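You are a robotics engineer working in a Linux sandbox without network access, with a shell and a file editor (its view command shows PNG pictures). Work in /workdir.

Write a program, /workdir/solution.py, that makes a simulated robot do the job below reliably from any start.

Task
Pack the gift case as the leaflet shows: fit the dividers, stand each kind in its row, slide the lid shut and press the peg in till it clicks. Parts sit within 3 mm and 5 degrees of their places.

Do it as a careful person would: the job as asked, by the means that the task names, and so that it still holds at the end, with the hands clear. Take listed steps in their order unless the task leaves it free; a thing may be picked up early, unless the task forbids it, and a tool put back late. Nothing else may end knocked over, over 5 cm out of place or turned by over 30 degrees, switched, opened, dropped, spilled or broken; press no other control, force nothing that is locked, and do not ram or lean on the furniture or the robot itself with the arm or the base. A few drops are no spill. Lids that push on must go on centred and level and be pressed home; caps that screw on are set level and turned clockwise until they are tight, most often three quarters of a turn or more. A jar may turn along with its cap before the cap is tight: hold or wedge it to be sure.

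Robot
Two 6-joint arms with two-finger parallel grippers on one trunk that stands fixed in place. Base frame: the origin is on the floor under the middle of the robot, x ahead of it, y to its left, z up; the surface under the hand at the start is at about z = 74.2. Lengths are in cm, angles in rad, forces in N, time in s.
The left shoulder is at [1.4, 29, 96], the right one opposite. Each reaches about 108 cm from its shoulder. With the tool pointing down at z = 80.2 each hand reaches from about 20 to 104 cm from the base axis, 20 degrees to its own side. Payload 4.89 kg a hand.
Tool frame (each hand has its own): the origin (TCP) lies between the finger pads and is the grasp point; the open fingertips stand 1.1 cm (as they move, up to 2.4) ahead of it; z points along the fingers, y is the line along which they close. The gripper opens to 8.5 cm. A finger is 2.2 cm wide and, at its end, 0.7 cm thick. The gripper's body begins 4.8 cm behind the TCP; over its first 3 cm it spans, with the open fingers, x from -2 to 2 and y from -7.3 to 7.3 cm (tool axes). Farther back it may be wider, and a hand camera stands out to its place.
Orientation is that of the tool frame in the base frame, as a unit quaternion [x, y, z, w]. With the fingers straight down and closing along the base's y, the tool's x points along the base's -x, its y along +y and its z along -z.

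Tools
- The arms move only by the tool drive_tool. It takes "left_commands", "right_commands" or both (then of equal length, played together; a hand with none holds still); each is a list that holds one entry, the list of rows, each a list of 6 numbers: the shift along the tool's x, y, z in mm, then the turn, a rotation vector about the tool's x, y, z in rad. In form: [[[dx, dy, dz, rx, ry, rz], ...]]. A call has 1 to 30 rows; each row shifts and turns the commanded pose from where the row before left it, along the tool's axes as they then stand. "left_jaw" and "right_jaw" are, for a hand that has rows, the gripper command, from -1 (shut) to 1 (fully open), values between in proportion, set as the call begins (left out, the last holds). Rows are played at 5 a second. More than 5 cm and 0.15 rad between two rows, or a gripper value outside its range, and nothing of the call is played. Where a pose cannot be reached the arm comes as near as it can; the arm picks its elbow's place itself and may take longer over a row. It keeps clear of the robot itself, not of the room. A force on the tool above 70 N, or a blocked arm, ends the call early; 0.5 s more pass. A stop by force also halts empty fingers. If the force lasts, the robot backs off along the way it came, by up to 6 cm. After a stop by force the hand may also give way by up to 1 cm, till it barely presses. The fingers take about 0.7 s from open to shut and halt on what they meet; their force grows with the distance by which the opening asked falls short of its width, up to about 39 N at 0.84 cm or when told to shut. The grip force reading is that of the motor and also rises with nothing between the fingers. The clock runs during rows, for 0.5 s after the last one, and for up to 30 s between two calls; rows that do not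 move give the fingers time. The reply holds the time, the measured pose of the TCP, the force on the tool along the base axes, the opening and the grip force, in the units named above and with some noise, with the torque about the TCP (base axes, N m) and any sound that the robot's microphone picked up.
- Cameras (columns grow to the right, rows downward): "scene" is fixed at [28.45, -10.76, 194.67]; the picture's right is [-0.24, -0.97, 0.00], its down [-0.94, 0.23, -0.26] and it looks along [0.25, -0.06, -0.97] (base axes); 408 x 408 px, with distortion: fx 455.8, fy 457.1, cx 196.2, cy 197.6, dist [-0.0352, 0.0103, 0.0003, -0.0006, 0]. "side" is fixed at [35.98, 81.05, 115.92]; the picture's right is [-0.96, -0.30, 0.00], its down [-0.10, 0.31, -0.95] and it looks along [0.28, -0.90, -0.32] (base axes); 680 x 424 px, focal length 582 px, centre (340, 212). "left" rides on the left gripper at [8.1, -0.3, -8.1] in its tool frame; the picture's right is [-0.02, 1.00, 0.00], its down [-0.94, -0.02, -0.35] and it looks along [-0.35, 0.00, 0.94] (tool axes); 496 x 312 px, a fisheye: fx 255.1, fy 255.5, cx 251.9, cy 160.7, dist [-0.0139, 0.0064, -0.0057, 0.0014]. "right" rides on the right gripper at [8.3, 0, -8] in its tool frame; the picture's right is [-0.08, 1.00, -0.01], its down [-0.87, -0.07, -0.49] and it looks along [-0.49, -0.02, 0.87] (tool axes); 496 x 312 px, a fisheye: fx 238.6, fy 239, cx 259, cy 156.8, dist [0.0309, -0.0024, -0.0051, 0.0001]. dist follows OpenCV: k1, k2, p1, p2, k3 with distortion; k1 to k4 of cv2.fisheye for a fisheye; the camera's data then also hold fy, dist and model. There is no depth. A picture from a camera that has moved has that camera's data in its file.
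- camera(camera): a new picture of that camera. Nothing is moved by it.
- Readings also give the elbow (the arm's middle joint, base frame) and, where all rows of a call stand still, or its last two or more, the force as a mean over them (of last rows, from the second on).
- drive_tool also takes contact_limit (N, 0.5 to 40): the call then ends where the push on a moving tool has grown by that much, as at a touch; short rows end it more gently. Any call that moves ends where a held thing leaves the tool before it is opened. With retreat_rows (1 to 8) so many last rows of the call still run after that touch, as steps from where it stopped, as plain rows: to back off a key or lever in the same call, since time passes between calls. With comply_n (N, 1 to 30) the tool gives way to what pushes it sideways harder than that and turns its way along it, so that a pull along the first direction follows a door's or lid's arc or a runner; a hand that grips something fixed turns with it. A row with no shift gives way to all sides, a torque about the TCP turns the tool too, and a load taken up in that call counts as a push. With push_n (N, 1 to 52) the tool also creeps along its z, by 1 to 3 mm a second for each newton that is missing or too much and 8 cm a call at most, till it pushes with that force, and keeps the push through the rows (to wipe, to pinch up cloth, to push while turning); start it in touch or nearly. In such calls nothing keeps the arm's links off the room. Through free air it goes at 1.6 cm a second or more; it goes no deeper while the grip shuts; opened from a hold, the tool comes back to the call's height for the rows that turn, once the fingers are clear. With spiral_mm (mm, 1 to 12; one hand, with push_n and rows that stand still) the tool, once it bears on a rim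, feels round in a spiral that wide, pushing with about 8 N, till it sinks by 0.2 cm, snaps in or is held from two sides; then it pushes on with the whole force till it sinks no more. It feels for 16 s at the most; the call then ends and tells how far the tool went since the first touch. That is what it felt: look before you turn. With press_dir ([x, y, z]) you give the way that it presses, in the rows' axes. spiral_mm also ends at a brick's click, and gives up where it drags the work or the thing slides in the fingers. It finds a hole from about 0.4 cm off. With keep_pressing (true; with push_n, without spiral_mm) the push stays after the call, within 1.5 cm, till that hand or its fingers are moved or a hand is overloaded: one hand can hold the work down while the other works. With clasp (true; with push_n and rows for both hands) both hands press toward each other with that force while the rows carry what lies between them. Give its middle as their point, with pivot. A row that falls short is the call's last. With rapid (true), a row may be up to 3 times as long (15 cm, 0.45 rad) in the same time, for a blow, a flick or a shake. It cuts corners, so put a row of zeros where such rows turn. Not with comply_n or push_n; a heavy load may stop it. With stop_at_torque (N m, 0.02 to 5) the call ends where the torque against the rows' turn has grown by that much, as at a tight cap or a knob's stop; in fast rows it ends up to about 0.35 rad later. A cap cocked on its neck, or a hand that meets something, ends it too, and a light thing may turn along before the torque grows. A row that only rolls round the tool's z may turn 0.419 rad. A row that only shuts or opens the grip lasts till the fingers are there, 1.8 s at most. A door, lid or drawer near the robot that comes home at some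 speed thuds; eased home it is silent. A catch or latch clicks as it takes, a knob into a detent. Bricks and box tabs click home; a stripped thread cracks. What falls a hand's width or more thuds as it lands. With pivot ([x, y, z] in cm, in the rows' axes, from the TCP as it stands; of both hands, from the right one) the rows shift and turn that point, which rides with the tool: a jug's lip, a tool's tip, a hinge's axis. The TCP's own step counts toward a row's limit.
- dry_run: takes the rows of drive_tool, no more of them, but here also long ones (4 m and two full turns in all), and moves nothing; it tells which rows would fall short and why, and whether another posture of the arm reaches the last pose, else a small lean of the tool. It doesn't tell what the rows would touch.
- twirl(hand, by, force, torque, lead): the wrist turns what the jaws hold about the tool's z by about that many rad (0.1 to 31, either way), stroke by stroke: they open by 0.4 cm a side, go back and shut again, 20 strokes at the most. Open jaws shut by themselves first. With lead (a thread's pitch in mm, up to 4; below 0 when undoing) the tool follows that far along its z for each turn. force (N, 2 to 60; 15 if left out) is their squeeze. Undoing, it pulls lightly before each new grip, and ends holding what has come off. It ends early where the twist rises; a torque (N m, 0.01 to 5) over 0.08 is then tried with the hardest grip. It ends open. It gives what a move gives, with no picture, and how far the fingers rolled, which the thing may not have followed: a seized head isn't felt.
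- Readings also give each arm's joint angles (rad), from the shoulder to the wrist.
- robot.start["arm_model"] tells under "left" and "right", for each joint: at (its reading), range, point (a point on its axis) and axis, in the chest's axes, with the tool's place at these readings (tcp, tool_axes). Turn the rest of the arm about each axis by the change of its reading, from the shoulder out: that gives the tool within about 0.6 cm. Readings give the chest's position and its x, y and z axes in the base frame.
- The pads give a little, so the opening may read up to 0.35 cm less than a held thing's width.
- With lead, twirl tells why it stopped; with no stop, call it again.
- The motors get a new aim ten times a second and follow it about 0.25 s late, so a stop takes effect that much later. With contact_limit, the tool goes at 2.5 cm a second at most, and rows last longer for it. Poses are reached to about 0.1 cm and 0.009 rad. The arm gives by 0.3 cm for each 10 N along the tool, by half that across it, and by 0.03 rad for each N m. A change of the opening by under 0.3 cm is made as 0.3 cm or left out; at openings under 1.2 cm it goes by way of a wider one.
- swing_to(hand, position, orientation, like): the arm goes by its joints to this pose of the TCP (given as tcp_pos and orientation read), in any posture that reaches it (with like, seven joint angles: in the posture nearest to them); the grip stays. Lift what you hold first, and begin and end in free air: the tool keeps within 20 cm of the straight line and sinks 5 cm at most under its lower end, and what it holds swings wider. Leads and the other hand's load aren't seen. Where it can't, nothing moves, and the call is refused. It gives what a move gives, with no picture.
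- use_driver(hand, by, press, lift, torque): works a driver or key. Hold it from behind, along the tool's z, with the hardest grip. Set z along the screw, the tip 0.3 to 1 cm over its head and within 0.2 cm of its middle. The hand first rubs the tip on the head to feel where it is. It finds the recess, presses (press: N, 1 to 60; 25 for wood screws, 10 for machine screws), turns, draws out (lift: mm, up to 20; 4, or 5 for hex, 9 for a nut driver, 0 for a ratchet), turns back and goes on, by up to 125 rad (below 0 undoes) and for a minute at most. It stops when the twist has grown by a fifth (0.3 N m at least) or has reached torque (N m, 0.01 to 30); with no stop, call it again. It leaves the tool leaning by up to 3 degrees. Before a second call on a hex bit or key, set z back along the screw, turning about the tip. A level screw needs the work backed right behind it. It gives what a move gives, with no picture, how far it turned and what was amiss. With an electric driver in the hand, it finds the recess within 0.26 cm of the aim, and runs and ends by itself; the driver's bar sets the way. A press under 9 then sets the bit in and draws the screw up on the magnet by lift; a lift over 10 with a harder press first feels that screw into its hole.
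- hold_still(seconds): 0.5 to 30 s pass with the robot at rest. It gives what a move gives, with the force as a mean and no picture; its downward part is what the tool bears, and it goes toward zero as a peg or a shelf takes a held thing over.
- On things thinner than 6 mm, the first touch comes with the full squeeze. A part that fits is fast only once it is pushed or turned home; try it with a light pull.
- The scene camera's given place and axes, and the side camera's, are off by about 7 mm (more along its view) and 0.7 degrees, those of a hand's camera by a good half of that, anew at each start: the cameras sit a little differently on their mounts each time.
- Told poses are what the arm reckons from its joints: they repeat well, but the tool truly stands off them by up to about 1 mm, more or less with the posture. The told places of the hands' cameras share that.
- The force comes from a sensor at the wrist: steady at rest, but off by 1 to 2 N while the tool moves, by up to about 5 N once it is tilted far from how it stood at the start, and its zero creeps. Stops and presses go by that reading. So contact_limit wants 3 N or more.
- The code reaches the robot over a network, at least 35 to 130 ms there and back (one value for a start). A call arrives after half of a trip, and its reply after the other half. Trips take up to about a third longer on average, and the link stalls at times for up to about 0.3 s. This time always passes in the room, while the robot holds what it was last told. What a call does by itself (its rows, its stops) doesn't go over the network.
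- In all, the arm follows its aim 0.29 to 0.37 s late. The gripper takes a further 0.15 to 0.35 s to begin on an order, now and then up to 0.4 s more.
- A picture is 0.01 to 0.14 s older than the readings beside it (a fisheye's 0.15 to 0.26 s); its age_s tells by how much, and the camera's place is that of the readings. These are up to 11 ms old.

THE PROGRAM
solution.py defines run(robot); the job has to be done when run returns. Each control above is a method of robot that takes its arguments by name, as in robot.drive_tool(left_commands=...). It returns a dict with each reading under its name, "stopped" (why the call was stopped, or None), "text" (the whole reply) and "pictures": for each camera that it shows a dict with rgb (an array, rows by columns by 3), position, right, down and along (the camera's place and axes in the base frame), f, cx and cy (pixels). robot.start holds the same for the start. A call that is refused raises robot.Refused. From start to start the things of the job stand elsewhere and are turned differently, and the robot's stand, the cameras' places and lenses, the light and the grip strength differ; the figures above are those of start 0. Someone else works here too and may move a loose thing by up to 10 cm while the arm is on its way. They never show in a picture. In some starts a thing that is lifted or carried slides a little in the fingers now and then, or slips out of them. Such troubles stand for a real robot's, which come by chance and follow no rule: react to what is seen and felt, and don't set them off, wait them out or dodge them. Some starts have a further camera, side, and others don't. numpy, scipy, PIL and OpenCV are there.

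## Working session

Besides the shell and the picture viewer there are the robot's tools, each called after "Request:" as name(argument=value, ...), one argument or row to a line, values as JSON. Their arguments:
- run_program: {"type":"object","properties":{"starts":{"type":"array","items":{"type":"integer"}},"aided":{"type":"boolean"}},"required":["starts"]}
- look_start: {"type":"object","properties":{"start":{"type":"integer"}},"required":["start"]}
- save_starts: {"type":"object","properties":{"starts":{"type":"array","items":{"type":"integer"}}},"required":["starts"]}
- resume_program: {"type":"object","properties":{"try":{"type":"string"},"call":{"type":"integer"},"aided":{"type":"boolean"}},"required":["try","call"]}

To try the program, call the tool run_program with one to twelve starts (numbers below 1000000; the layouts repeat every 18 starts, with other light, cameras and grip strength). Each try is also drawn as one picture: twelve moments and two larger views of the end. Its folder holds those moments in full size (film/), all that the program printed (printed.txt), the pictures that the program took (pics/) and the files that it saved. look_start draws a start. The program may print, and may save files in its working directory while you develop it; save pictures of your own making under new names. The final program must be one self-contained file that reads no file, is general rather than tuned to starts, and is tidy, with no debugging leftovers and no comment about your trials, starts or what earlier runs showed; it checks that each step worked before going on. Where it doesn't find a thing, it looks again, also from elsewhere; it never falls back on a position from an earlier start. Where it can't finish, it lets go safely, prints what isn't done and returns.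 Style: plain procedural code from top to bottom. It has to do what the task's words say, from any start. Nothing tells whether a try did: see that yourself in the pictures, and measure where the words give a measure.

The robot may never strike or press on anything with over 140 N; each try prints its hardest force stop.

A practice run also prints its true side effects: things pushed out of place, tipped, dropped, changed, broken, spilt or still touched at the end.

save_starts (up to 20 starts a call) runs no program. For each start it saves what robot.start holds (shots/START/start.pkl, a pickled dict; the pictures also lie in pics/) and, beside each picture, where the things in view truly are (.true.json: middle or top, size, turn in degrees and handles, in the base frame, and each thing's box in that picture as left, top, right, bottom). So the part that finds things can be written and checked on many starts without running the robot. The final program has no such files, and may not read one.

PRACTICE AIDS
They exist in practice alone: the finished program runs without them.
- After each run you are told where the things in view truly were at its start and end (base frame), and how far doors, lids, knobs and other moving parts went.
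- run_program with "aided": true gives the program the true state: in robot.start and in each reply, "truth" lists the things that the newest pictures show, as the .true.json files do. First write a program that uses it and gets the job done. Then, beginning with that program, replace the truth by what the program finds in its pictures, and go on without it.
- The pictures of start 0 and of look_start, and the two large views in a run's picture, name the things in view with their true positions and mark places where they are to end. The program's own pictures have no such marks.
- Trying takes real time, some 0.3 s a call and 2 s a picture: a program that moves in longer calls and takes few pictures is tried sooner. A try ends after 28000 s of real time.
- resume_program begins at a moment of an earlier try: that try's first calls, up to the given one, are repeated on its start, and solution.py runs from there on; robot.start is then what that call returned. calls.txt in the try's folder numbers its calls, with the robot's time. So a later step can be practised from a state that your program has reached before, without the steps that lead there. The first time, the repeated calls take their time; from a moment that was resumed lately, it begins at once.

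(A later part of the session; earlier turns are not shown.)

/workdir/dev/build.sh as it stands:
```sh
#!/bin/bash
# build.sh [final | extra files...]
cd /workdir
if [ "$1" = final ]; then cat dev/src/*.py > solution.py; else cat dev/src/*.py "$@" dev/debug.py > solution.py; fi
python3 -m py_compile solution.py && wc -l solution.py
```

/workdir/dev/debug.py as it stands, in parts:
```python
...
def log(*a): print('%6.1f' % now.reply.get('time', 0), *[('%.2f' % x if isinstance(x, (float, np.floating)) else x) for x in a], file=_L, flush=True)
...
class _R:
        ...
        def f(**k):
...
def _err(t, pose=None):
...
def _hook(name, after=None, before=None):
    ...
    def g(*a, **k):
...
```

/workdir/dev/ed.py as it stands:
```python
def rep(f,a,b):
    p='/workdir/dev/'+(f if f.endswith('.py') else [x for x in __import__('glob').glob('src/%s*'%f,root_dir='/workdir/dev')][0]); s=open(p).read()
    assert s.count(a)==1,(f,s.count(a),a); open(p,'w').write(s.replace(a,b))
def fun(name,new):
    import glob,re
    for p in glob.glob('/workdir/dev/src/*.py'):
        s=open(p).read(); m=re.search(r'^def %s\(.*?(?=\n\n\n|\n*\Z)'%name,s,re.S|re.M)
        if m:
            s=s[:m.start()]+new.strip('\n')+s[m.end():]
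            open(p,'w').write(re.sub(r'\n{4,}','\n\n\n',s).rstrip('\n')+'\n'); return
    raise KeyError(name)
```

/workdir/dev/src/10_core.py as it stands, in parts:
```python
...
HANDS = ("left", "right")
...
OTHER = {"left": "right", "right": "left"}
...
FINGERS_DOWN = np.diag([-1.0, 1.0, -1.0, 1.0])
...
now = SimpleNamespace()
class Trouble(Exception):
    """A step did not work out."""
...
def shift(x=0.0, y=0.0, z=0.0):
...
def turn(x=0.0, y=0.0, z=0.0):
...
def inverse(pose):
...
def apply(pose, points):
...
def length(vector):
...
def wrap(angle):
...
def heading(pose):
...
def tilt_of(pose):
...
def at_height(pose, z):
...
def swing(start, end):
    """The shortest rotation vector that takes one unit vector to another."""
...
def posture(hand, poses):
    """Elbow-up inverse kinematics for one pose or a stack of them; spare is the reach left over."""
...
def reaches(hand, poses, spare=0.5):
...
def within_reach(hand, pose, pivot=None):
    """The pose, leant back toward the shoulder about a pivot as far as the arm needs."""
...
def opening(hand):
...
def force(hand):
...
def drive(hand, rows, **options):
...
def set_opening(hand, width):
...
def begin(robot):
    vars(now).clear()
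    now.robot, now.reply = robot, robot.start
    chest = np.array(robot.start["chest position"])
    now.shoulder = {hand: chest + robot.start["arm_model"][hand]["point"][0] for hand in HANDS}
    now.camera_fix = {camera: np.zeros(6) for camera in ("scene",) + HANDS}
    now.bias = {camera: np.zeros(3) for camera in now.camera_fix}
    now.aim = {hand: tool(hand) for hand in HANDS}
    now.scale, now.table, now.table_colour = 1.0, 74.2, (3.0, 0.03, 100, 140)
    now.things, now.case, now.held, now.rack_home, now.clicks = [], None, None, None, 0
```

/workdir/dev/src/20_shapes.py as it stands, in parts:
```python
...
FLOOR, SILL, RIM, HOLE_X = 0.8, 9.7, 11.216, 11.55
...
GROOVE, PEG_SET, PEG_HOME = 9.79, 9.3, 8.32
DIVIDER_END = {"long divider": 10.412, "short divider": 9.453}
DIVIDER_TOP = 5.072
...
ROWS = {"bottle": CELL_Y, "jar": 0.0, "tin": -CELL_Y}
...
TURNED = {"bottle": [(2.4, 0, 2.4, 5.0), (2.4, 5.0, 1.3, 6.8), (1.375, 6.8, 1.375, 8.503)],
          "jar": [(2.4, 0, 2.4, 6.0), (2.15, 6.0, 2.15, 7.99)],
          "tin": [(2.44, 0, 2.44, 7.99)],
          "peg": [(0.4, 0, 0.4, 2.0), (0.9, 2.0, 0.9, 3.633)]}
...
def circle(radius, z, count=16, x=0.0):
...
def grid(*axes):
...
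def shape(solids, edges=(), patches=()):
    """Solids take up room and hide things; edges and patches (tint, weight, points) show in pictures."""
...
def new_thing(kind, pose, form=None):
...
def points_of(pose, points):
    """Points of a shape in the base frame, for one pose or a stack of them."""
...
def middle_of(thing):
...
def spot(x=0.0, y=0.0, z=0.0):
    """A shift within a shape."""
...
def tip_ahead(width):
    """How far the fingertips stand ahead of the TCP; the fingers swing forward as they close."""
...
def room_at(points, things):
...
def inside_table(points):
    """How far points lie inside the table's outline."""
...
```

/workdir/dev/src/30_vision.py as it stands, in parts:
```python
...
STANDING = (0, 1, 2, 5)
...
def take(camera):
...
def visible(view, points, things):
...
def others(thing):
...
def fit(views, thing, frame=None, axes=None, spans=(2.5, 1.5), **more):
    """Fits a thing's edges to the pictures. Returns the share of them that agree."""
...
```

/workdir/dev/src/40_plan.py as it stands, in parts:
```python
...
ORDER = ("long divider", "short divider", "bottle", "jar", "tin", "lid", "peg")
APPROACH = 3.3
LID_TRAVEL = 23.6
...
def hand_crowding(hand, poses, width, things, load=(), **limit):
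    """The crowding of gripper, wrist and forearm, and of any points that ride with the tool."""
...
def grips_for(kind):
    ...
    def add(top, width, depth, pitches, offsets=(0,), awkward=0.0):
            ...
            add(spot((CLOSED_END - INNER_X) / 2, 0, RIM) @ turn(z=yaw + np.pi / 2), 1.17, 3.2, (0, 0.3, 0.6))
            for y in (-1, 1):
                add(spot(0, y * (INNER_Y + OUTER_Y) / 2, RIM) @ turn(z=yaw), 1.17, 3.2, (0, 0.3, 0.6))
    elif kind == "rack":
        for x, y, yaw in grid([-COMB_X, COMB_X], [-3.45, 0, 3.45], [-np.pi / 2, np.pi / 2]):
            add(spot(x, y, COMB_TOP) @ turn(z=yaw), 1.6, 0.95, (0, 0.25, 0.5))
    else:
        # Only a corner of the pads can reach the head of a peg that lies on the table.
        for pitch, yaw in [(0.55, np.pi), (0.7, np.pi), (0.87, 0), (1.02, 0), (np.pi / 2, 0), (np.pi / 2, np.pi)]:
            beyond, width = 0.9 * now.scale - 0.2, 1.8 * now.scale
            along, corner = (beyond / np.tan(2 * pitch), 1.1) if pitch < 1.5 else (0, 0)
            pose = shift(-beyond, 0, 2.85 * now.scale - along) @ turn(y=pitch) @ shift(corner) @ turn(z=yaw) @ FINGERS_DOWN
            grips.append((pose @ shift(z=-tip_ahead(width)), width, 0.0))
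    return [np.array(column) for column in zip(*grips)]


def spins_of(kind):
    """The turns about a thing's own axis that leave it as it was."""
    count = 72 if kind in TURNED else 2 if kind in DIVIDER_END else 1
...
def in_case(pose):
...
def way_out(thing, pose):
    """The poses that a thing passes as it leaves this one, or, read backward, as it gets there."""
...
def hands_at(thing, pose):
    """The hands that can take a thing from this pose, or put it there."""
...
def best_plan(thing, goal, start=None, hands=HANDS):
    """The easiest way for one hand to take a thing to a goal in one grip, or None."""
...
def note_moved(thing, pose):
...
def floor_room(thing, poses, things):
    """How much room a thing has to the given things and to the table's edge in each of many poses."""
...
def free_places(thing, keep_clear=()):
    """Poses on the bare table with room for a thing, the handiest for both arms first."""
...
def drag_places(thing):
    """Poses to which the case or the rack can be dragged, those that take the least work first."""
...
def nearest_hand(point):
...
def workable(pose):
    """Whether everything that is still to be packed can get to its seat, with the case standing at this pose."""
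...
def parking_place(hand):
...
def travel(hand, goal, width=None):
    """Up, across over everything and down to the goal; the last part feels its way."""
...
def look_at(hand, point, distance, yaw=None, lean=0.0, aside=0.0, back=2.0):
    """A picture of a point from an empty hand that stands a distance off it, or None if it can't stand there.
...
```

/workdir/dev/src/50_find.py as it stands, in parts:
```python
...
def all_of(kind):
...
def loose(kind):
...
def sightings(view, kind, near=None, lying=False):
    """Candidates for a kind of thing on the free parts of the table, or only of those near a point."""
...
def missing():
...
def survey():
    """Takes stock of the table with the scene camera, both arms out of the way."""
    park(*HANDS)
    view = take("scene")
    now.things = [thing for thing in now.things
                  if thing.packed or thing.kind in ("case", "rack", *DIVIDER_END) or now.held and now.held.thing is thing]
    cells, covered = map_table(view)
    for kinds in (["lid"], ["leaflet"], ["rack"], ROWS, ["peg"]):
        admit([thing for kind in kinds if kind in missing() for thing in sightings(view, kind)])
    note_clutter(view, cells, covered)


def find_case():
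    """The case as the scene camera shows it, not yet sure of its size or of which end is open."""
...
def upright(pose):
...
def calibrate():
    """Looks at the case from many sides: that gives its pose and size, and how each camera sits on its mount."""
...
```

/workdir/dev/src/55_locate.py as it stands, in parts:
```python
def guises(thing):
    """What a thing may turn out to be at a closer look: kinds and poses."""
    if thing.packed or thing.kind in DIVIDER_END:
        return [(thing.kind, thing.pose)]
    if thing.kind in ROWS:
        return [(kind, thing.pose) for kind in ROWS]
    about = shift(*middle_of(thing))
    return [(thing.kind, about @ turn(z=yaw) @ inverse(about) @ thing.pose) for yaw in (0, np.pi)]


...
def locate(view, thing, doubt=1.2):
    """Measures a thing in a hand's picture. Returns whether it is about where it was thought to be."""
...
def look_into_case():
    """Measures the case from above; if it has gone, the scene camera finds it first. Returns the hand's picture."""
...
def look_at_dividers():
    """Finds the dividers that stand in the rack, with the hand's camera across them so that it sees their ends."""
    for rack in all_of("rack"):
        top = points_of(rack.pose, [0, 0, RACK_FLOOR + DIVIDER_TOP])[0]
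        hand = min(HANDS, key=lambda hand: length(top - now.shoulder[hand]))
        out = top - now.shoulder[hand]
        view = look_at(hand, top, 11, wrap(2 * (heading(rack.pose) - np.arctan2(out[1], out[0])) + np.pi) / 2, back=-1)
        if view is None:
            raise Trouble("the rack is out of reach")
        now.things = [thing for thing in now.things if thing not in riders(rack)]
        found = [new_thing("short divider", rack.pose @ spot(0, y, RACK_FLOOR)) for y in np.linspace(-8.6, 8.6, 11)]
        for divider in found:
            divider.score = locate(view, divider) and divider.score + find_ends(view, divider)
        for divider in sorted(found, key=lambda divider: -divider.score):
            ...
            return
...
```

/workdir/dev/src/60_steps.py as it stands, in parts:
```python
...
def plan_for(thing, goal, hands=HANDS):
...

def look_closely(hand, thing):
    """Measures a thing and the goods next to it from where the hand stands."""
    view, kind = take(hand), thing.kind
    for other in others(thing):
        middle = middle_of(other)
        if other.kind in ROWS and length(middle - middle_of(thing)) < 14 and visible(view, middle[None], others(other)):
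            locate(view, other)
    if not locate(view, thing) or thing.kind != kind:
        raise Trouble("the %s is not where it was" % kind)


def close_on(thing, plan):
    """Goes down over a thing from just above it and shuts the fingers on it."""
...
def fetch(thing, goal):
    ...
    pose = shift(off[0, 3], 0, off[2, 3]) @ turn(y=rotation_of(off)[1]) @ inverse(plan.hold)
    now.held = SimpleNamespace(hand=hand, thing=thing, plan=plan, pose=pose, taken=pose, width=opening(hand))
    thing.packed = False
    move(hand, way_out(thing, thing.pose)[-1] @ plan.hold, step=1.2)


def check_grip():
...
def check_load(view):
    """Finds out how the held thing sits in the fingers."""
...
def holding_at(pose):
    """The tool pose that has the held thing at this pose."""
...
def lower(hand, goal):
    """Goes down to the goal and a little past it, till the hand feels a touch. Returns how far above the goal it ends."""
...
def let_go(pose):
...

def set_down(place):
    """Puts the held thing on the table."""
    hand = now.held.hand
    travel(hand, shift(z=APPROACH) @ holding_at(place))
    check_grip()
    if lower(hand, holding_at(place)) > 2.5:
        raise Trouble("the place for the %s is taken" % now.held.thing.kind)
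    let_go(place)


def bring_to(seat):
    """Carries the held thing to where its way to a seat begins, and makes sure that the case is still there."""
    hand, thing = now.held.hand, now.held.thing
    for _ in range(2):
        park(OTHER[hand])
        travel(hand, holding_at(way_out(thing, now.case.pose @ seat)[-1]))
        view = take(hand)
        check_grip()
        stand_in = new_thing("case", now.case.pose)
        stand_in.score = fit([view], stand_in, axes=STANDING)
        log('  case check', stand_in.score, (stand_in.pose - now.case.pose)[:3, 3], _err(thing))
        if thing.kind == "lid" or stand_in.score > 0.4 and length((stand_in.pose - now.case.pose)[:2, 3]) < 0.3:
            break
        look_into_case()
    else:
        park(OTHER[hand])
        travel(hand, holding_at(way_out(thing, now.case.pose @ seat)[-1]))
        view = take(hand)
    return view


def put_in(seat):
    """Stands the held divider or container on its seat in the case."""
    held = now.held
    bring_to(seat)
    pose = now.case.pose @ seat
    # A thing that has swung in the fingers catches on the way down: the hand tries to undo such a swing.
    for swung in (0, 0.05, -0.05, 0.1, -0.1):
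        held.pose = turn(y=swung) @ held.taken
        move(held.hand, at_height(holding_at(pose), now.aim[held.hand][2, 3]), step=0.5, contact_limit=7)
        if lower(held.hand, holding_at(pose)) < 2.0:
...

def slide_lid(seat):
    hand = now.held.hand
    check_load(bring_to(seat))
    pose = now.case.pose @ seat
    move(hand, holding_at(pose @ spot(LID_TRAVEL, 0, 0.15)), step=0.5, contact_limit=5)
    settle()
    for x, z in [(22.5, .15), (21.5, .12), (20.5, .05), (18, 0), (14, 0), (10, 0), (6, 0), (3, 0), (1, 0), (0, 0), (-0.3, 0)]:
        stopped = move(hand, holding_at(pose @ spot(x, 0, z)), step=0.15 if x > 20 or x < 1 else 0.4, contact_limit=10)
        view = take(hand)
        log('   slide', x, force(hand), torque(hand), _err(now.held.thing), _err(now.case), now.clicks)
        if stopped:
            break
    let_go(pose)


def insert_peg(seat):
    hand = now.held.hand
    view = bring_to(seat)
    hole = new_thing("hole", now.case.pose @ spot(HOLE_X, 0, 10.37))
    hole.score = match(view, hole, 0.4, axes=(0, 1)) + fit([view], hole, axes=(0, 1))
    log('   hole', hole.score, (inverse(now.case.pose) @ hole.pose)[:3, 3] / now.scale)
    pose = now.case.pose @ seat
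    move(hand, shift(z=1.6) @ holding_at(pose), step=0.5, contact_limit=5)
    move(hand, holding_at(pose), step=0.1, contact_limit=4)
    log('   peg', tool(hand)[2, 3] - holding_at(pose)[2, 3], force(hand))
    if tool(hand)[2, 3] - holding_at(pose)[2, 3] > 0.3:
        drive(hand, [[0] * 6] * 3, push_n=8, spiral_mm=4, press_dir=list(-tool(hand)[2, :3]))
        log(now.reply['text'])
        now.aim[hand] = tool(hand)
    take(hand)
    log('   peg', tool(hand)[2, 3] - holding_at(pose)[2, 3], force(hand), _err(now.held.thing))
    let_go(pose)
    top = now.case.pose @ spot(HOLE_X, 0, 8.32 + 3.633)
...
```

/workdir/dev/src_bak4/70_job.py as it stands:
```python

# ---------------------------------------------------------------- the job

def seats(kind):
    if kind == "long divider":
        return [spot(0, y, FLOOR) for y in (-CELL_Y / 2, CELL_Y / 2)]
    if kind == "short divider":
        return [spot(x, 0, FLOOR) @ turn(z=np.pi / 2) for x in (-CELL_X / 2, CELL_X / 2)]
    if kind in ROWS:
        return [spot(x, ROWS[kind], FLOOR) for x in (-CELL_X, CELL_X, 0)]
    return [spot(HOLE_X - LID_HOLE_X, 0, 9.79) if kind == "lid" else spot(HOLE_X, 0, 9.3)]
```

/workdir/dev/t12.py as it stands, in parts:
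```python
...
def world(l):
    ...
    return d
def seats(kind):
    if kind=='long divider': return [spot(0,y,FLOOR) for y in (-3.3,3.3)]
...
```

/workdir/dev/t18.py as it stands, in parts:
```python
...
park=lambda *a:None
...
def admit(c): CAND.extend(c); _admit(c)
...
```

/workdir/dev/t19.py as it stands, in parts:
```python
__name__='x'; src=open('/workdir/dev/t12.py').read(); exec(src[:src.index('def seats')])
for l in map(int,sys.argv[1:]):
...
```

```bash
cd /workdir && python3 - <<'E'
import sys; sys.path.insert(0,'dev')
from ed import *
rep('10','''    now.things, now.case, now.held, now.rack_home, now.clicks = [], None, None, None, 0''','''    now.things, now.ruled_out, now.clicks = [], [], 0
    now.case = now.held = now.rack_home = now.good_stand = None''')
rep('50','''    for kinds in (["lid"], ["leaflet"], ["rack"], ROWS, ["peg"]):
        admit([thing for kind in kinds if kind in missing() for thing in sightings(view, kind)])
''','''    for kinds in (["lid"], ["leaflet"], ["rack"], ROWS, ["peg"]):
        admit([thing for kind in kinds if kind in missing() for thing in sightings(view, kind)
               if sum(ghost.kind == kind and length(middle_of(ghost) - middle_of(thing)) < 1.5 for ghost in now.ruled_out) < 2])
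''')
rep('55','''        hand = min(HANDS, key=lambda hand: length(top - now.shoulder[hand]))
''','''        hand = nearest_hand(top)
''')
rep('55','''    if thing.kind in ROWS:
        return [(kind, thing.pose) for kind in ROWS]''','''    if thing.kind in ROWS and tilt_of(thing.pose) < 0.1:
        return [(kind, thing.pose) for kind in ROWS]''')
open('dev/src/55_locate.py','a').write('''

def hunt(kind):
    """Looks for a missing kind of thing with the hands' cameras: first where something unknown stands, then all over."""
    survey()
    sweep = grid([42, 62, 82], np.arange(-70, 71, 20), [now.table])
    for point in [thing.pose[:3, 3] for thing in all_of("clutter")] + list(sweep[inside_table(sweep) > 0]):
        view = None if loose(kind) else look_at(nearest_hand(point), point, 20, 0)
        if view:
            clutter, now.things = all_of("clutter"), [thing for thing in now.things if thing.kind != "clutter"]
            admit([thing for lying in {False, kind in ROWS} for thing in sightings(view, kind, point, lying)])
            now.things += [thing for thing in clutter if room_at(thing.pose[:3, 3], loose(kind)) > 1.5]
    if not loose(kind):
        raise Trouble("no %s is to be found" % kind)
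''')
fun('look_closely','''
def look_closely(hand, thing):
    """Measures a thing and the goods next to it from where the hand stands."""
    view, expected = take(hand), new_thing(thing.kind, thing.pose)
    for other in others(thing):
        middle = middle_of(other)
        if other.kind in ROWS and length(middle - middle_of(thing)) < 14 and visible(view, middle[None], others(other)):
            locate(view, other)
    if not locate(view, thing) or thing.kind != expected.kind:
        now.ruled_out.append(expected)
        raise Trouble("the %s is not where it was" % expected.kind)
''')
rep('60','''    now.held = SimpleNamespace(hand=hand, thing=thing, plan=plan, pose=pose, taken=pose, width=opening(hand))
    thing.packed = False
    move(hand, way_out(thing, thing.pose)[-1] @ plan.hold, step=1.2)
''','''    now.held = SimpleNamespace(hand=hand, thing=thing, plan=plan, pose=pose, taken=pose, width=opening(hand), origin=thing.pose)
    thing.packed = False
    move(hand, *way_out(thing, thing.pose)[1:] @ plan.hold, step=1.2)
''')
fun('set_down','''
def set_down(place):
    """Puts the held thing on the table or in the rack."""
    hand = now.held.hand
    park(OTHER[hand])
    travel(hand, shift(z=APPROACH) @ holding_at(place))
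    check_grip()
    if lower(hand, holding_at(place)) > 2.5:
        raise Trouble("the place for the %s is taken" % now.held.thing.kind)
    let_go(place)


def put_aside():
    """Puts the held thing back where it lay, or on a free place if it came out of the case."""
    held = now.held
    held.plan.final_hold = held.plan.hold
    places = free_places(held.thing) if in_case(held.origin) and held.thing.kind not in DIVIDER_END else []
    set_down(next((place for place in places if reaches(held.hand, holding_at(place), 3)), held.origin))


def relay(thing, goal=None, keep_clear=()):
    """Moves a thing to a free place; given a goal, to one from which a hand can take it there."""
    takers, givers = hands_at(thing, thing.pose), HANDS if goal is None else hands_at(thing, goal)
    for place in free_places(thing, keep_clear)[:1500 if takers and givers else 0]:
        if (goal is None or best_plan(thing, goal, place, givers)) and best_plan(thing, place, hands=takers):
            fetch(thing, place)
            return set_down(place)
    raise Trouble("the %s can't be brought within reach" % thing.kind)


def drag(thing, pose):
    """Slides the case or the rack over the table, after taking loose goods out of its way."""
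    track = [new_thing(thing.kind, stage) for stage in way_out(thing, pose)]
    for other in others(thing):
        if other.kind in TURNED and not other.packed and floor_room(other, other.pose, track[:-1]) < 0.8:
            relay(other, keep_clear=track)
    plan = plan_for(thing, pose)
    hand, way = plan.hand, way_out(thing, pose)[::-1] @ plan.hold
    park(OTHER[hand])
    travel(hand, shift(z=APPROACH + 2) @ way[0], plan.wide)
    close_on(thing, plan)
    move(hand, *way, step=0.4, contact_limit=30)
    note_moved(thing, at_height(upright(tool(hand) @ inverse(plan.hold)), now.table))
    set_opening(hand, plan.wide)
    move(hand, shift(z=APPROACH + 2) @ now.aim[hand], step=0.8)
''')
fun('bring_to','''
def bring_to(seat):
    """Carries the held thing to where its way to a seat begins, and makes sure that the case is still there."""
    hand, thing = now.held.hand, now.held.thing
    for measured in (False, True):
        park(OTHER[hand])
        travel(hand, holding_at(way_out(thing, now.case.pose @ seat)[-1]))
        check_grip()
        if measured:
            break
        stand_in = new_thing("case", now.case.pose)
        # The lid hides the case from the hand that carries it.
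        score = fit([take("scene" if thing.kind == "lid" else hand)], stand_in, axes=STANDING)
        if score > 0.4 and length((stand_in.pose - now.case.pose)[:2, 3]) < 0.3:
            break
        look_into_case()
''')
fun('put_in','''
def press_on(hand, top, most):
    """Presses on a point with shut fingers, till a click or up to a force. Returns how far above the point they end."""
    poses = np.array([within_reach(hand, shift(*top) @ turn(z=yaw) @ FINGERS_DOWN @ shift(z=-tip_ahead(0)), top)
                      for yaw in np.arange(8) * np.pi / 4])
    cost = abs(posture(hand, poses).roll) + np.minimum(hand_crowding(hand, shift(z=1) @ poses, 0, now.things), 20)
    pose = poses[np.argmin(cost)]
    travel(hand, shift(z=2.5) @ pose, 0)
    move(hand, pose, step=0.1, contact_limit=4)
    for _ in range(25):
        last = now.clicks or tool(hand)[2, 3] < pose[2, 3] - 0.6
        move(hand, shift(z=-0.2) @ now.aim[hand], step=0.1, rest=3)
        if last or force(hand)[2] > most:
            break
    height = tool(hand)[2, 3] - pose[2, 3]
    move(hand, shift(z=5) @ now.aim[hand], step=0.8)
    return height


def put_in(seat):
    """Stands the held divider or container on its seat in the case."""
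    held = now.held
    bring_to(seat)
    pose = now.case.pose @ seat
    # A thing that has swung in the fingers catches on the way down: the hand tries to undo such a swing.
    for swung in (0, 0.05, -0.05, 0.1, -0.1):
        held.pose = turn(y=swung) @ held.taken
        move(held.hand, at_height(holding_at(pose), now.aim[held.hand][2, 3]), step=0.5, contact_limit=7)
        height = lower(held.hand, holding_at(pose))
        check_grip()
        if height < 2.0:
            break
        move(held.hand, shift(z=1.5) @ now.aim[held.hand], step=0.5)
    else:
        held.pose = held.taken
        raise Trouble("the %s does not go down" % held.thing.kind)
    let_go(pose)
    if held.thing.kind in DIVIDER_END and height > 0.25:
        press_on(held.hand, points_of(pose, [0, 0, DIVIDER_TOP])[0], 12)
''')
fun('slide_lid','''
def slide_lid(seat):
    """Feeds the lid's nose into the grooves and slides it to the end stop."""
    hand = now.held.hand
    bring_to(seat)
    pose = now.case.pose @ seat
    for lift in (0.15, 0.4, -0.1, 0.65, -0.35):
        check_load(take(hand))
        mouth = [holding_at(pose @ spot(x, 0, z)) for x, z in [(LID_TRAVEL, lift), (21.5, lift), (18, 0)]]
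        stuck = (move(hand, mouth[0], step=0.5, contact_limit=5) or move(hand, *mouth[1:], step=0.15, contact_limit=7)
                 or move(hand, holding_at(pose @ spot(1)), step=0.4, contact_limit=10))
        if not stuck:
            move(hand, holding_at(pose @ spot(-0.5)), step=0.12, contact_limit=10)
            check_grip()
            return let_go(pose)
        move(hand, shift(*pose[:3, 0] * ((mouth[0] - now.aim[hand])[:3, 3] @ pose[:3, 0])) @ now.aim[hand], step=0.8)
    raise Trouble("the lid does not slide")
''')
fun('insert_peg','''
def insert_peg(seat):
    """Sets the peg into the hole of the shut lid; where its tip lands on the rim, the hand feels round for the hole."""
    hand = now.held.hand
    bring_to(seat)
    pose = now.case.pose @ seat
    move(hand, shift(z=2) @ holding_at(pose), step=0.4, contact_limit=5)
    move(hand, holding_at(pose), step=0.1, contact_limit=4)
    for spiral in (4, 8, 0):
        if tool(hand)[2, 3] - holding_at(pose)[2, 3] < 0.45:
            check_grip()
            return let_go(pose)
        if spiral:
            drive(hand, [[0] * 6] * 3, push_n=8, spiral_mm=spiral, press_dir=(-tool(hand)[2, :3]).tolist())
            now.aim[hand] = tool(hand)
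    raise Trouble("the peg does not find the hole")
''')
open('dev/src/70_job.py','w').write('''

# ---------------------------------------------------------------- the job

def get_bearings():
    for attempts_left in (2, 1, 0):
        try:
            find_case()
            survey()
            calibrate()
            return survey()
        except Trouble:
            if not attempts_left:
                raise


def arrange_case():
    """Where a seat is out of reach or the lid's way is blocked, the case is moved as little as will do."""
    if now.good_stand is not None and abs(now.good_stand - now.case.pose).max() < 0.4:
        return
    if not workable(now.case.pose):
        look_into_case()
        stand = next((pose for pose in drag_places(now.case) if workable(shift(1.5) @ pose) and best_plan(now.case, pose)), None)
        if stand is not None:
            drag(now.case, stand)
            look_into_case()
            survey()
            return
    now.good_stand = now.case.pose


def choose(kind, goal):
    """The loose thing of a kind that is easiest to take to a goal; if none can be taken there, one is brought nearer."""
    for _ in range(2):
        if kind in DIVIDER_END:
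            look_at_dividers()
        elif not loose(kind):
            hunt(kind)
        costs = {thing: plan.cost for thing in loose(kind) if (plan := best_plan(thing, goal))}
        if costs:
            return min(costs, key=costs.get)
        if kind in DIVIDER_END:
            rack = all_of("rack")[0]
            place = next((pose for pose in drag_places(rack) if best_plan(rack, pose) and all(
                best_plan(divider, goal, shift(1.5) @ pose @ inverse(rack.pose) @ divider.pose) for divider in loose(kind))), None)
            if place is None:
                break
            now.rack_home = rack.pose if now.rack_home is None else now.rack_home
            drag(rack, place)
        else:
            relay(max(loose(kind), key=lambda thing: len(hands_at(thing, thing.pose))), goal)
    raise Trouble("no hand can take a %s to its place" % kind)


def miss_of(thing, seat):
    """How far a packed thing stands off its seat, seen from above."""
    view = look_into_case()
    if not locate(view, thing):
        now.things.remove(thing)
        raise Trouble("the %s is not in its place" % thing.kind)
    return length((thing.pose - now.case.pose @ seat)[:2, 3])


def lock(peg):
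    """Presses the peg home."""
    top = points_of(now.case.pose, [HOLE_X, 0, PEG_HOME + TURNED["peg"][-1][-1]])[0]
    hand = nearest_hand(top)
    park(OTHER[hand])
    height = press_on(hand, top, 55)
    if height < -0.6:
        now.things.remove(peg)
    if not now.clicks:
        raise Trouble("the peg has not clicked")


def recover(regrip):
    """Takes stock anew after a mishap."""
    if now.held:
        check_grip()
    look_into_case()
    survey()
    if now.held and regrip:
        put_aside()


def pack(kind, seat):
    """Gets one thing onto its seat and checks that it is there; after a mishap it takes stock and tries again."""
    thing, mishap, tolerance = None, None, 0.2
    for attempt in range(10):
        try:
            if mishap:
                recover(attempt % 2 == 0)
            mishap = None
            if not (thing in now.things and thing.packed or now.held):
                arrange_case()
                thing = choose(kind, now.case.pose @ seat)
            if not (kind == "peg" and thing.packed):
                if not now.held:
                    fetch(thing, now.case.pose @ seat)
                now.clicks = 0
                {"lid": slide_lid, "peg": insert_peg}.get(kind, put_in)(seat)
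            if kind == "peg":
                return lock(thing)
            if miss_of(thing, seat) < tolerance:
                return
            tolerance *= 1.25
        except Trouble as trouble:
            mishap = trouble
    raise mishap or Trouble("the %s does not sit right" % kind)


def tidy_up():
    """Lets go of what is still held, puts the rack back if it was moved, and takes the hands clear."""
    for _ in range(3):
        try:
            if now.held:
                put_aside()
            for rack in all_of("rack"):
                if now.rack_home is not None and length((rack.pose - now.rack_home)[:2, 3]) > 3.5:
                    drag(rack, now.rack_home)
            break
        except Trouble as trouble:
            print("While tidying up: %s." % trouble)
    park(*HANDS)


def run(robot):
    begin(robot)
    to_do = list(ORDER)
    try:
        get_bearings()
        while to_do:
            for seat in seats(to_do[0]):
                pack(to_do[0], seat)
            to_do.pop(0)
    except (Trouble, robot.Refused) as trouble:
        print("Stopped: %s. Not done: %s." % (trouble, ", ".join(to_do)))
    tidy_up()
''')
open('dev/debug.py','a').write('''
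_hook('miss_of', lambda r, t, s: log('PLACED', t.kind, r))
_hook('press_on', lambda r, h, *a: log('  pressed', r, now.clicks))
_hook('drag', None, lambda t, p: log('DRAG', t.kind, (p - t.pose)[:2, 3], np.degrees(wrap(heading(p) - heading(t.pose)))))
_hook('set_down', None, lambda p: log('SET DOWN', p[:2, 3]))
_hook('hunt', None, lambda k: log('HUNT', k))
_hook('bring_to', lambda r, s: log('  brought pic', len(_PICS) - 1, _err(now.held.thing)))
''')
E
dev/build.sh
cat > dev/t20.py <<'E'
# offline rehearsal of the job logic with the motions stubbed out
__name__='x'; src=open('/workdir/dev/t12.py').read(); exec(src[:src.index('def seats')])
survey=look_into_case=look_at_dividers=park=travel=close_on=set_opening=lambda *a,**k:None
def fetch(t,g): plan_for(t,g); now.h=t
def set_down(p): OUT.append('relay %s %s->%s'%(now.h.kind,now.h.pose[:2,3].round(),p[:2,3].round())); now.h.pose=p
_drag=drag
def move(h,*g,**k): now.last=g[-1]
def tool(h): return getattr(now,'last',parking_place(h) if hasattr(now,'table') else np.eye(4))
def drag(t,p): OUT.append('drag %s %s %.0f'%(t.kind,(p-t.pose)[:2,3],np.degrees(wrap(heading(p)-heading(t.pose))))); _drag(t,p)
def rehearse():
    try:
        for kind in ORDER:
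            for seat in seats(kind):
                arrange_case(); t=choose(kind,now.case.pose@seat); t.pose=now.case.pose@seat; t.packed=True
        tidy_up()
    except Trouble as e: OUT.append('FAIL %s'%e)
for l in sys.argv[1:]:
    l=int(l); world(l%18); OUT=[]; t0=time.time()
    if l>=18:
        rg=np.random.default_rng(l); c=now.case; c.pose=c.pose@turn(z=rg.integers(4)*np.pi/2)
        for t in all_of('peg')+all_of('lid'): m=shift(*middle_of(t)); t.pose=m@turn(z=rg.uniform(0,6.3) if t.kind=='peg' else rg.integers(4)*np.pi/2)@inverse(m)@t.pose
    rehearse(); print(l,'; '.join(OUT),'%.0fs'%(time.time()-t0),flush=True)
E
(timeout 550 python3 dev/t20.py 2 5 9 10 > v/o1.txt 2>&1 &  timeout 550 python3 dev/t20.py 11 12 13 15 > v/o2.txt 2>&1; wait); cat v/o1.txt v/o2.txt
```

```text
1639 solution.py
2 relay peg [ 61. -32.]->[ 54. -22.] 37s
5 relay tin [103.   6.]->[70.  5.] 32s
9 drag case [-7.5  5. ] 34; FAIL the lid can't be brought within reach 36s
10 relay peg [ 43. -47.]->[ 61. -16.] 19s
11 FAIL the peg can't be brought within reach 38s
12 relay lid [ 96. -22.]->[ 78. -30.] 30s
13 drag case [-5.   2.5] 0; relay bottle [ 60. -19.]->[65. 10.]; drag rack [-2.5 10. ] 0; drag rack [  2.5 -10. ] 0 38s
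15 drag case [-7.5  2.5] -57; relay bottle [ 63. -12.]->[68.  8.]; relay jar [76.  4.]->[75. 12.]; drag rack [-5. 10.] 0; relay bottle [91. 28.]->[70. 25.]; relay peg [ 59. -36.]->[ 59. -21.]; drag rack [  5. -10.] 0 52s
```

```bash
cd /workdir && cat > dev/t21.py <<'E'
import sys; sys.argv=sys.argv[:1]; exec(open('/workdir/dev/t20.py').read())
world(11); p=all_of('peg')[0]; print(middle_of(p), p.pose[:3,2], apply(inverse(now.case.pose),middle_of(p))/now.scale, (inverse(now.case.pose)@p.pose)[:3,2])
now.things=[t for t in now.things if t.kind not in ROWS]; print(hands_at(p,p.pose))
world(9); OUT=[]; rehearse(); t=all_of('lid')[0]; goal=now.case.pose@seats('lid')[0]
print(t.pose[:2,3],np.degrees(heading(t.pose)),hands_at(t,t.pose),hands_at(t,goal),goal[:2,3],np.degrees(heading(goal)),(goal@spot(LID_TRAVEL))[:2,3])
P=free_places(t); print(len(P))
A=np.array([bool(best_plan(t,goal,p)) for p in P[:3000:7]]); B=np.array([bool(best_plan(t,p)) for p in P[:3000:7]]); Q=P[:3000:7,:2,3]
print(A.sum(),B.sum(),Q[A].min(0),Q[A].max(0),Q[B].min(0),Q[B].max(0))
im=np.full((700,900,3),255,np.uint8); f=lambda q:(int(450-5*q[1]),int(700-5*q[0]))
for u in now.things:
    for q in points_of(u.pose,u.shape.points): cv2.circle(im,f(q),1,(0,0,0),-1)
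for q in grid(np.arange(0,140,1.),np.arange(-90,90,1.)):
    if abs(inside_table(q))<.4: cv2.circle(im,f(q),1,(200,100,0),-1)
for q in P[:,:2,3]: cv2.circle(im,f(q),1,(150,150,150),-1)
for q in Q[A]: cv2.circle(im,f(q),5,(0,160,0))
for q in Q[B]: cv2.circle(im,f(q),3,(0,0,255),-1)
cv2.imwrite('v/a.png',im)
E
python3 dev/t21.py
```

```text
[ 68.1  -18.34  75.15] [0.72 0.69 0.  ] [19.53 -4.47  0.9 ] [-0.55  0.83  0.  ]
[]
[105.25 -26.23] -29.922359827120513 ['right'] ['left'] [82.24 13.14] 50.290798139636 [96.92 30.82]
352
14 30 [72.5 47.5] [97.5 60. ] [ 75. -45.] [ 97.5 -12.5]
```

View /workdir/v/a.png

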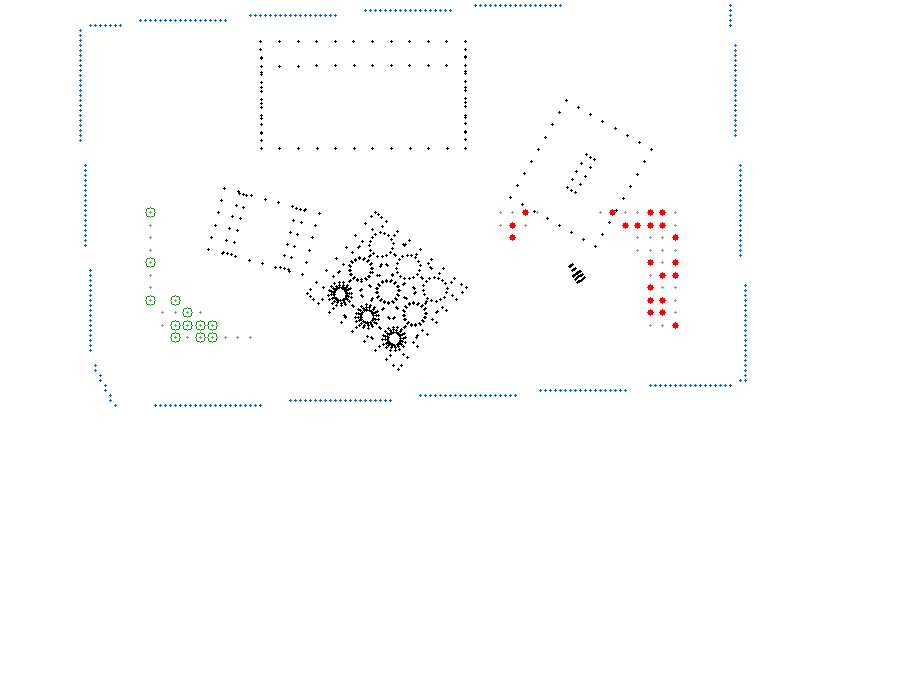

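```bash
cd /workdir && python3 - <<'E'
import sys; sys.path.insert(0,'dev')
from ed import *
rep('40','''        for pitch, yaw in [(0.55, np.pi), (0.7, np.pi), (0.87, 0), (1.02, 0), (np.pi / 2, 0), (np.pi / 2, np.pi)]:
            beyond, width = 0.9 * now.scale - 0.2, 1.8 * now.scale
            along, corner = (beyond / np.tan(2 * pitch), 1.1) if pitch < 1.5 else (0, 0)
            pose = shift(-beyond, 0, 2.85 * now.scale - along) @ turn(y=pitch) @ shift(corner) @ turn(z=yaw) @ FINGERS_DOWN
            grips.append((pose @ shift(z=-tip_ahead(width)), width, 0.0))
''','''        beyond, width = 0.9 * now.scale - 0.2, 1.8 * now.scale
        for pitch, yaw in [(0.55, np.pi), (0.7, np.pi), (0.87, 0), (1.02, 0)]:
            corner = shift(-beyond, 0, 2.85 * now.scale - beyond / np.tan(2 * pitch)) @ turn(y=pitch)
            grips.append((corner @ shift(1.1) @ turn(z=yaw) @ FINGERS_DOWN @ shift(z=-tip_ahead(width)), width, 0.0))
        # These grips only serve to move it to a better place.
        for yaw in (0, np.pi):
            add(spot(0.9, 0, 2.7) @ turn(y=np.pi / 2) @ turn(z=yaw), 1.8, 1.6, (0, 0.4))
            add(spot(0.9, 0, 1.817) @ turn(y=np.pi / 2) @ turn(z=yaw + np.pi / 2), 3.633, 1.6, (0,), awkward=1.0)
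''')
fun('workable','''
def hands_near(point):
    return [hand for hand in HANDS if hand == nearest_hand(point) or length(point - now.shoulder[hand]) < 90]


def workable(pose):
    """Whether everything that is still to be packed can get to its seat, with the case standing at this pose."""
    case, things, tall = now.case, now.things, all_of("leaflet") + all_of("clutter")
    # Dividers and lid are hard to pass from one hand to the other.
    sources = {"lid": all_of("lid"), **dict.fromkeys(DIVIDER_END, all_of("rack"))}
    parts = [new_thing(kind, pose @ seat) for kind in ORDER for seat in seats(kind)]
    now.case, lid = new_thing("case", pose), parts[-2]
    possible = room_at(points_of(way_out(lid, lid.pose), lid.shape.points), tall).min() > 1
    for index in sorted(range(sum(thing.packed for thing in things), len(parts)), key=lambda k: (parts[k].kind in ROWS, -k)):
        part, now.things = parts[index], [now.case, *tall, *parts[:index]]
        possible = possible and any(all(hand in hands_near(middle_of(source)) for source in sources.get(part.kind, []))
                                    for hand in hands_at(part, part.pose))
    now.case, now.things = case, things
    return possible
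''')
E
(timeout 570 python3 dev/t20.py 9 11 12 15 18 19 20 21 22 23 24 25 26 > v/o1.txt 2>&1 &  timeout 570 python3 dev/t20.py $(seq 27 35) 45 46 49 51 > v/o2.txt 2>&1; wait); cat v/o1.txt v/o2.txt
```

```text
9 drag case [-2.5 -0. ] -69 37s
11 relay peg [ 67. -20.]->[ 58. -18.] 44s
12 relay lid [ 96. -22.]->[ 78. -30.] 31s
15 drag case [-7.5  2.5] -57; relay bottle [ 63. -12.]->[68.  8.]; relay jar [76.  4.]->[75. 12.]; drag rack [-5. 10.] 0; relay bottle [91. 28.]->[70. 25.]; relay peg [ 59. -36.]->[ 60. -18.]; drag rack [  5. -10.] 0 50s
18  35s
19  32s
20  34s
21 drag case [0. 0.] -34 37s
22  27s
23 relay tin [103.   6.]->[70.  5.] 29s
24 drag case [ 0.  -2.5] -46; relay bottle [ 59. -47.]->[ 62. -22.] 38s
25  32s
26  33s
27 drag case [-2.5 -0. ] -69; relay lid [105. -26.]->[ 80. -42.]; relay peg [ 84. -24.]->[68. -9.] 38s
28  22s
29  40s
30 relay lid [ 96. -22.]->[ 78. -30.]; relay peg [ 76. -13.]->[68. -8.] 32s
31 drag case [-5.  0.] 11; relay bottle [ 60. -19.]->[65. 10.]; drag rack [-2.5 10. ] 0; drag rack [  2.5 -10. ] 0 29s
32  37s
33 drag case [-10.   -2.5] 0; relay bottle [ 63. -12.]->[68.  8.]; drag rack [-7.5  2.5] 0; relay jar [76.  4.]->[70. 25.]; drag rack [ 7.5 -2.5] 0 43s
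34  26s
35  27s
45 relay lid [105. -26.]->[72. 32.]; relay peg [ 84. -26.]->[68. -9.] 24s
46 relay peg [ 43. -48.]->[ 61. -16.] 18s
49 drag case [-5.   2.5] 0; relay bottle [ 60. -19.]->[65. 10.]; drag rack [-2.5 10. ] 0; drag rack [  2.5 -10. ] 0 34s
51 drag case [-10.   -2.5] 23; relay bottle [ 63. -12.]->[68.  8.]; relay bottle [ 69. -33.]->[75. 12.]; drag rack [-5. 15.] 0; relay bottle [91. 28.]->[70. 25.]; drag rack [  5. -15.] 0 45s
```

```bash
cd /workdir && dev/build.sh
```

```text
1646 solution.py
```

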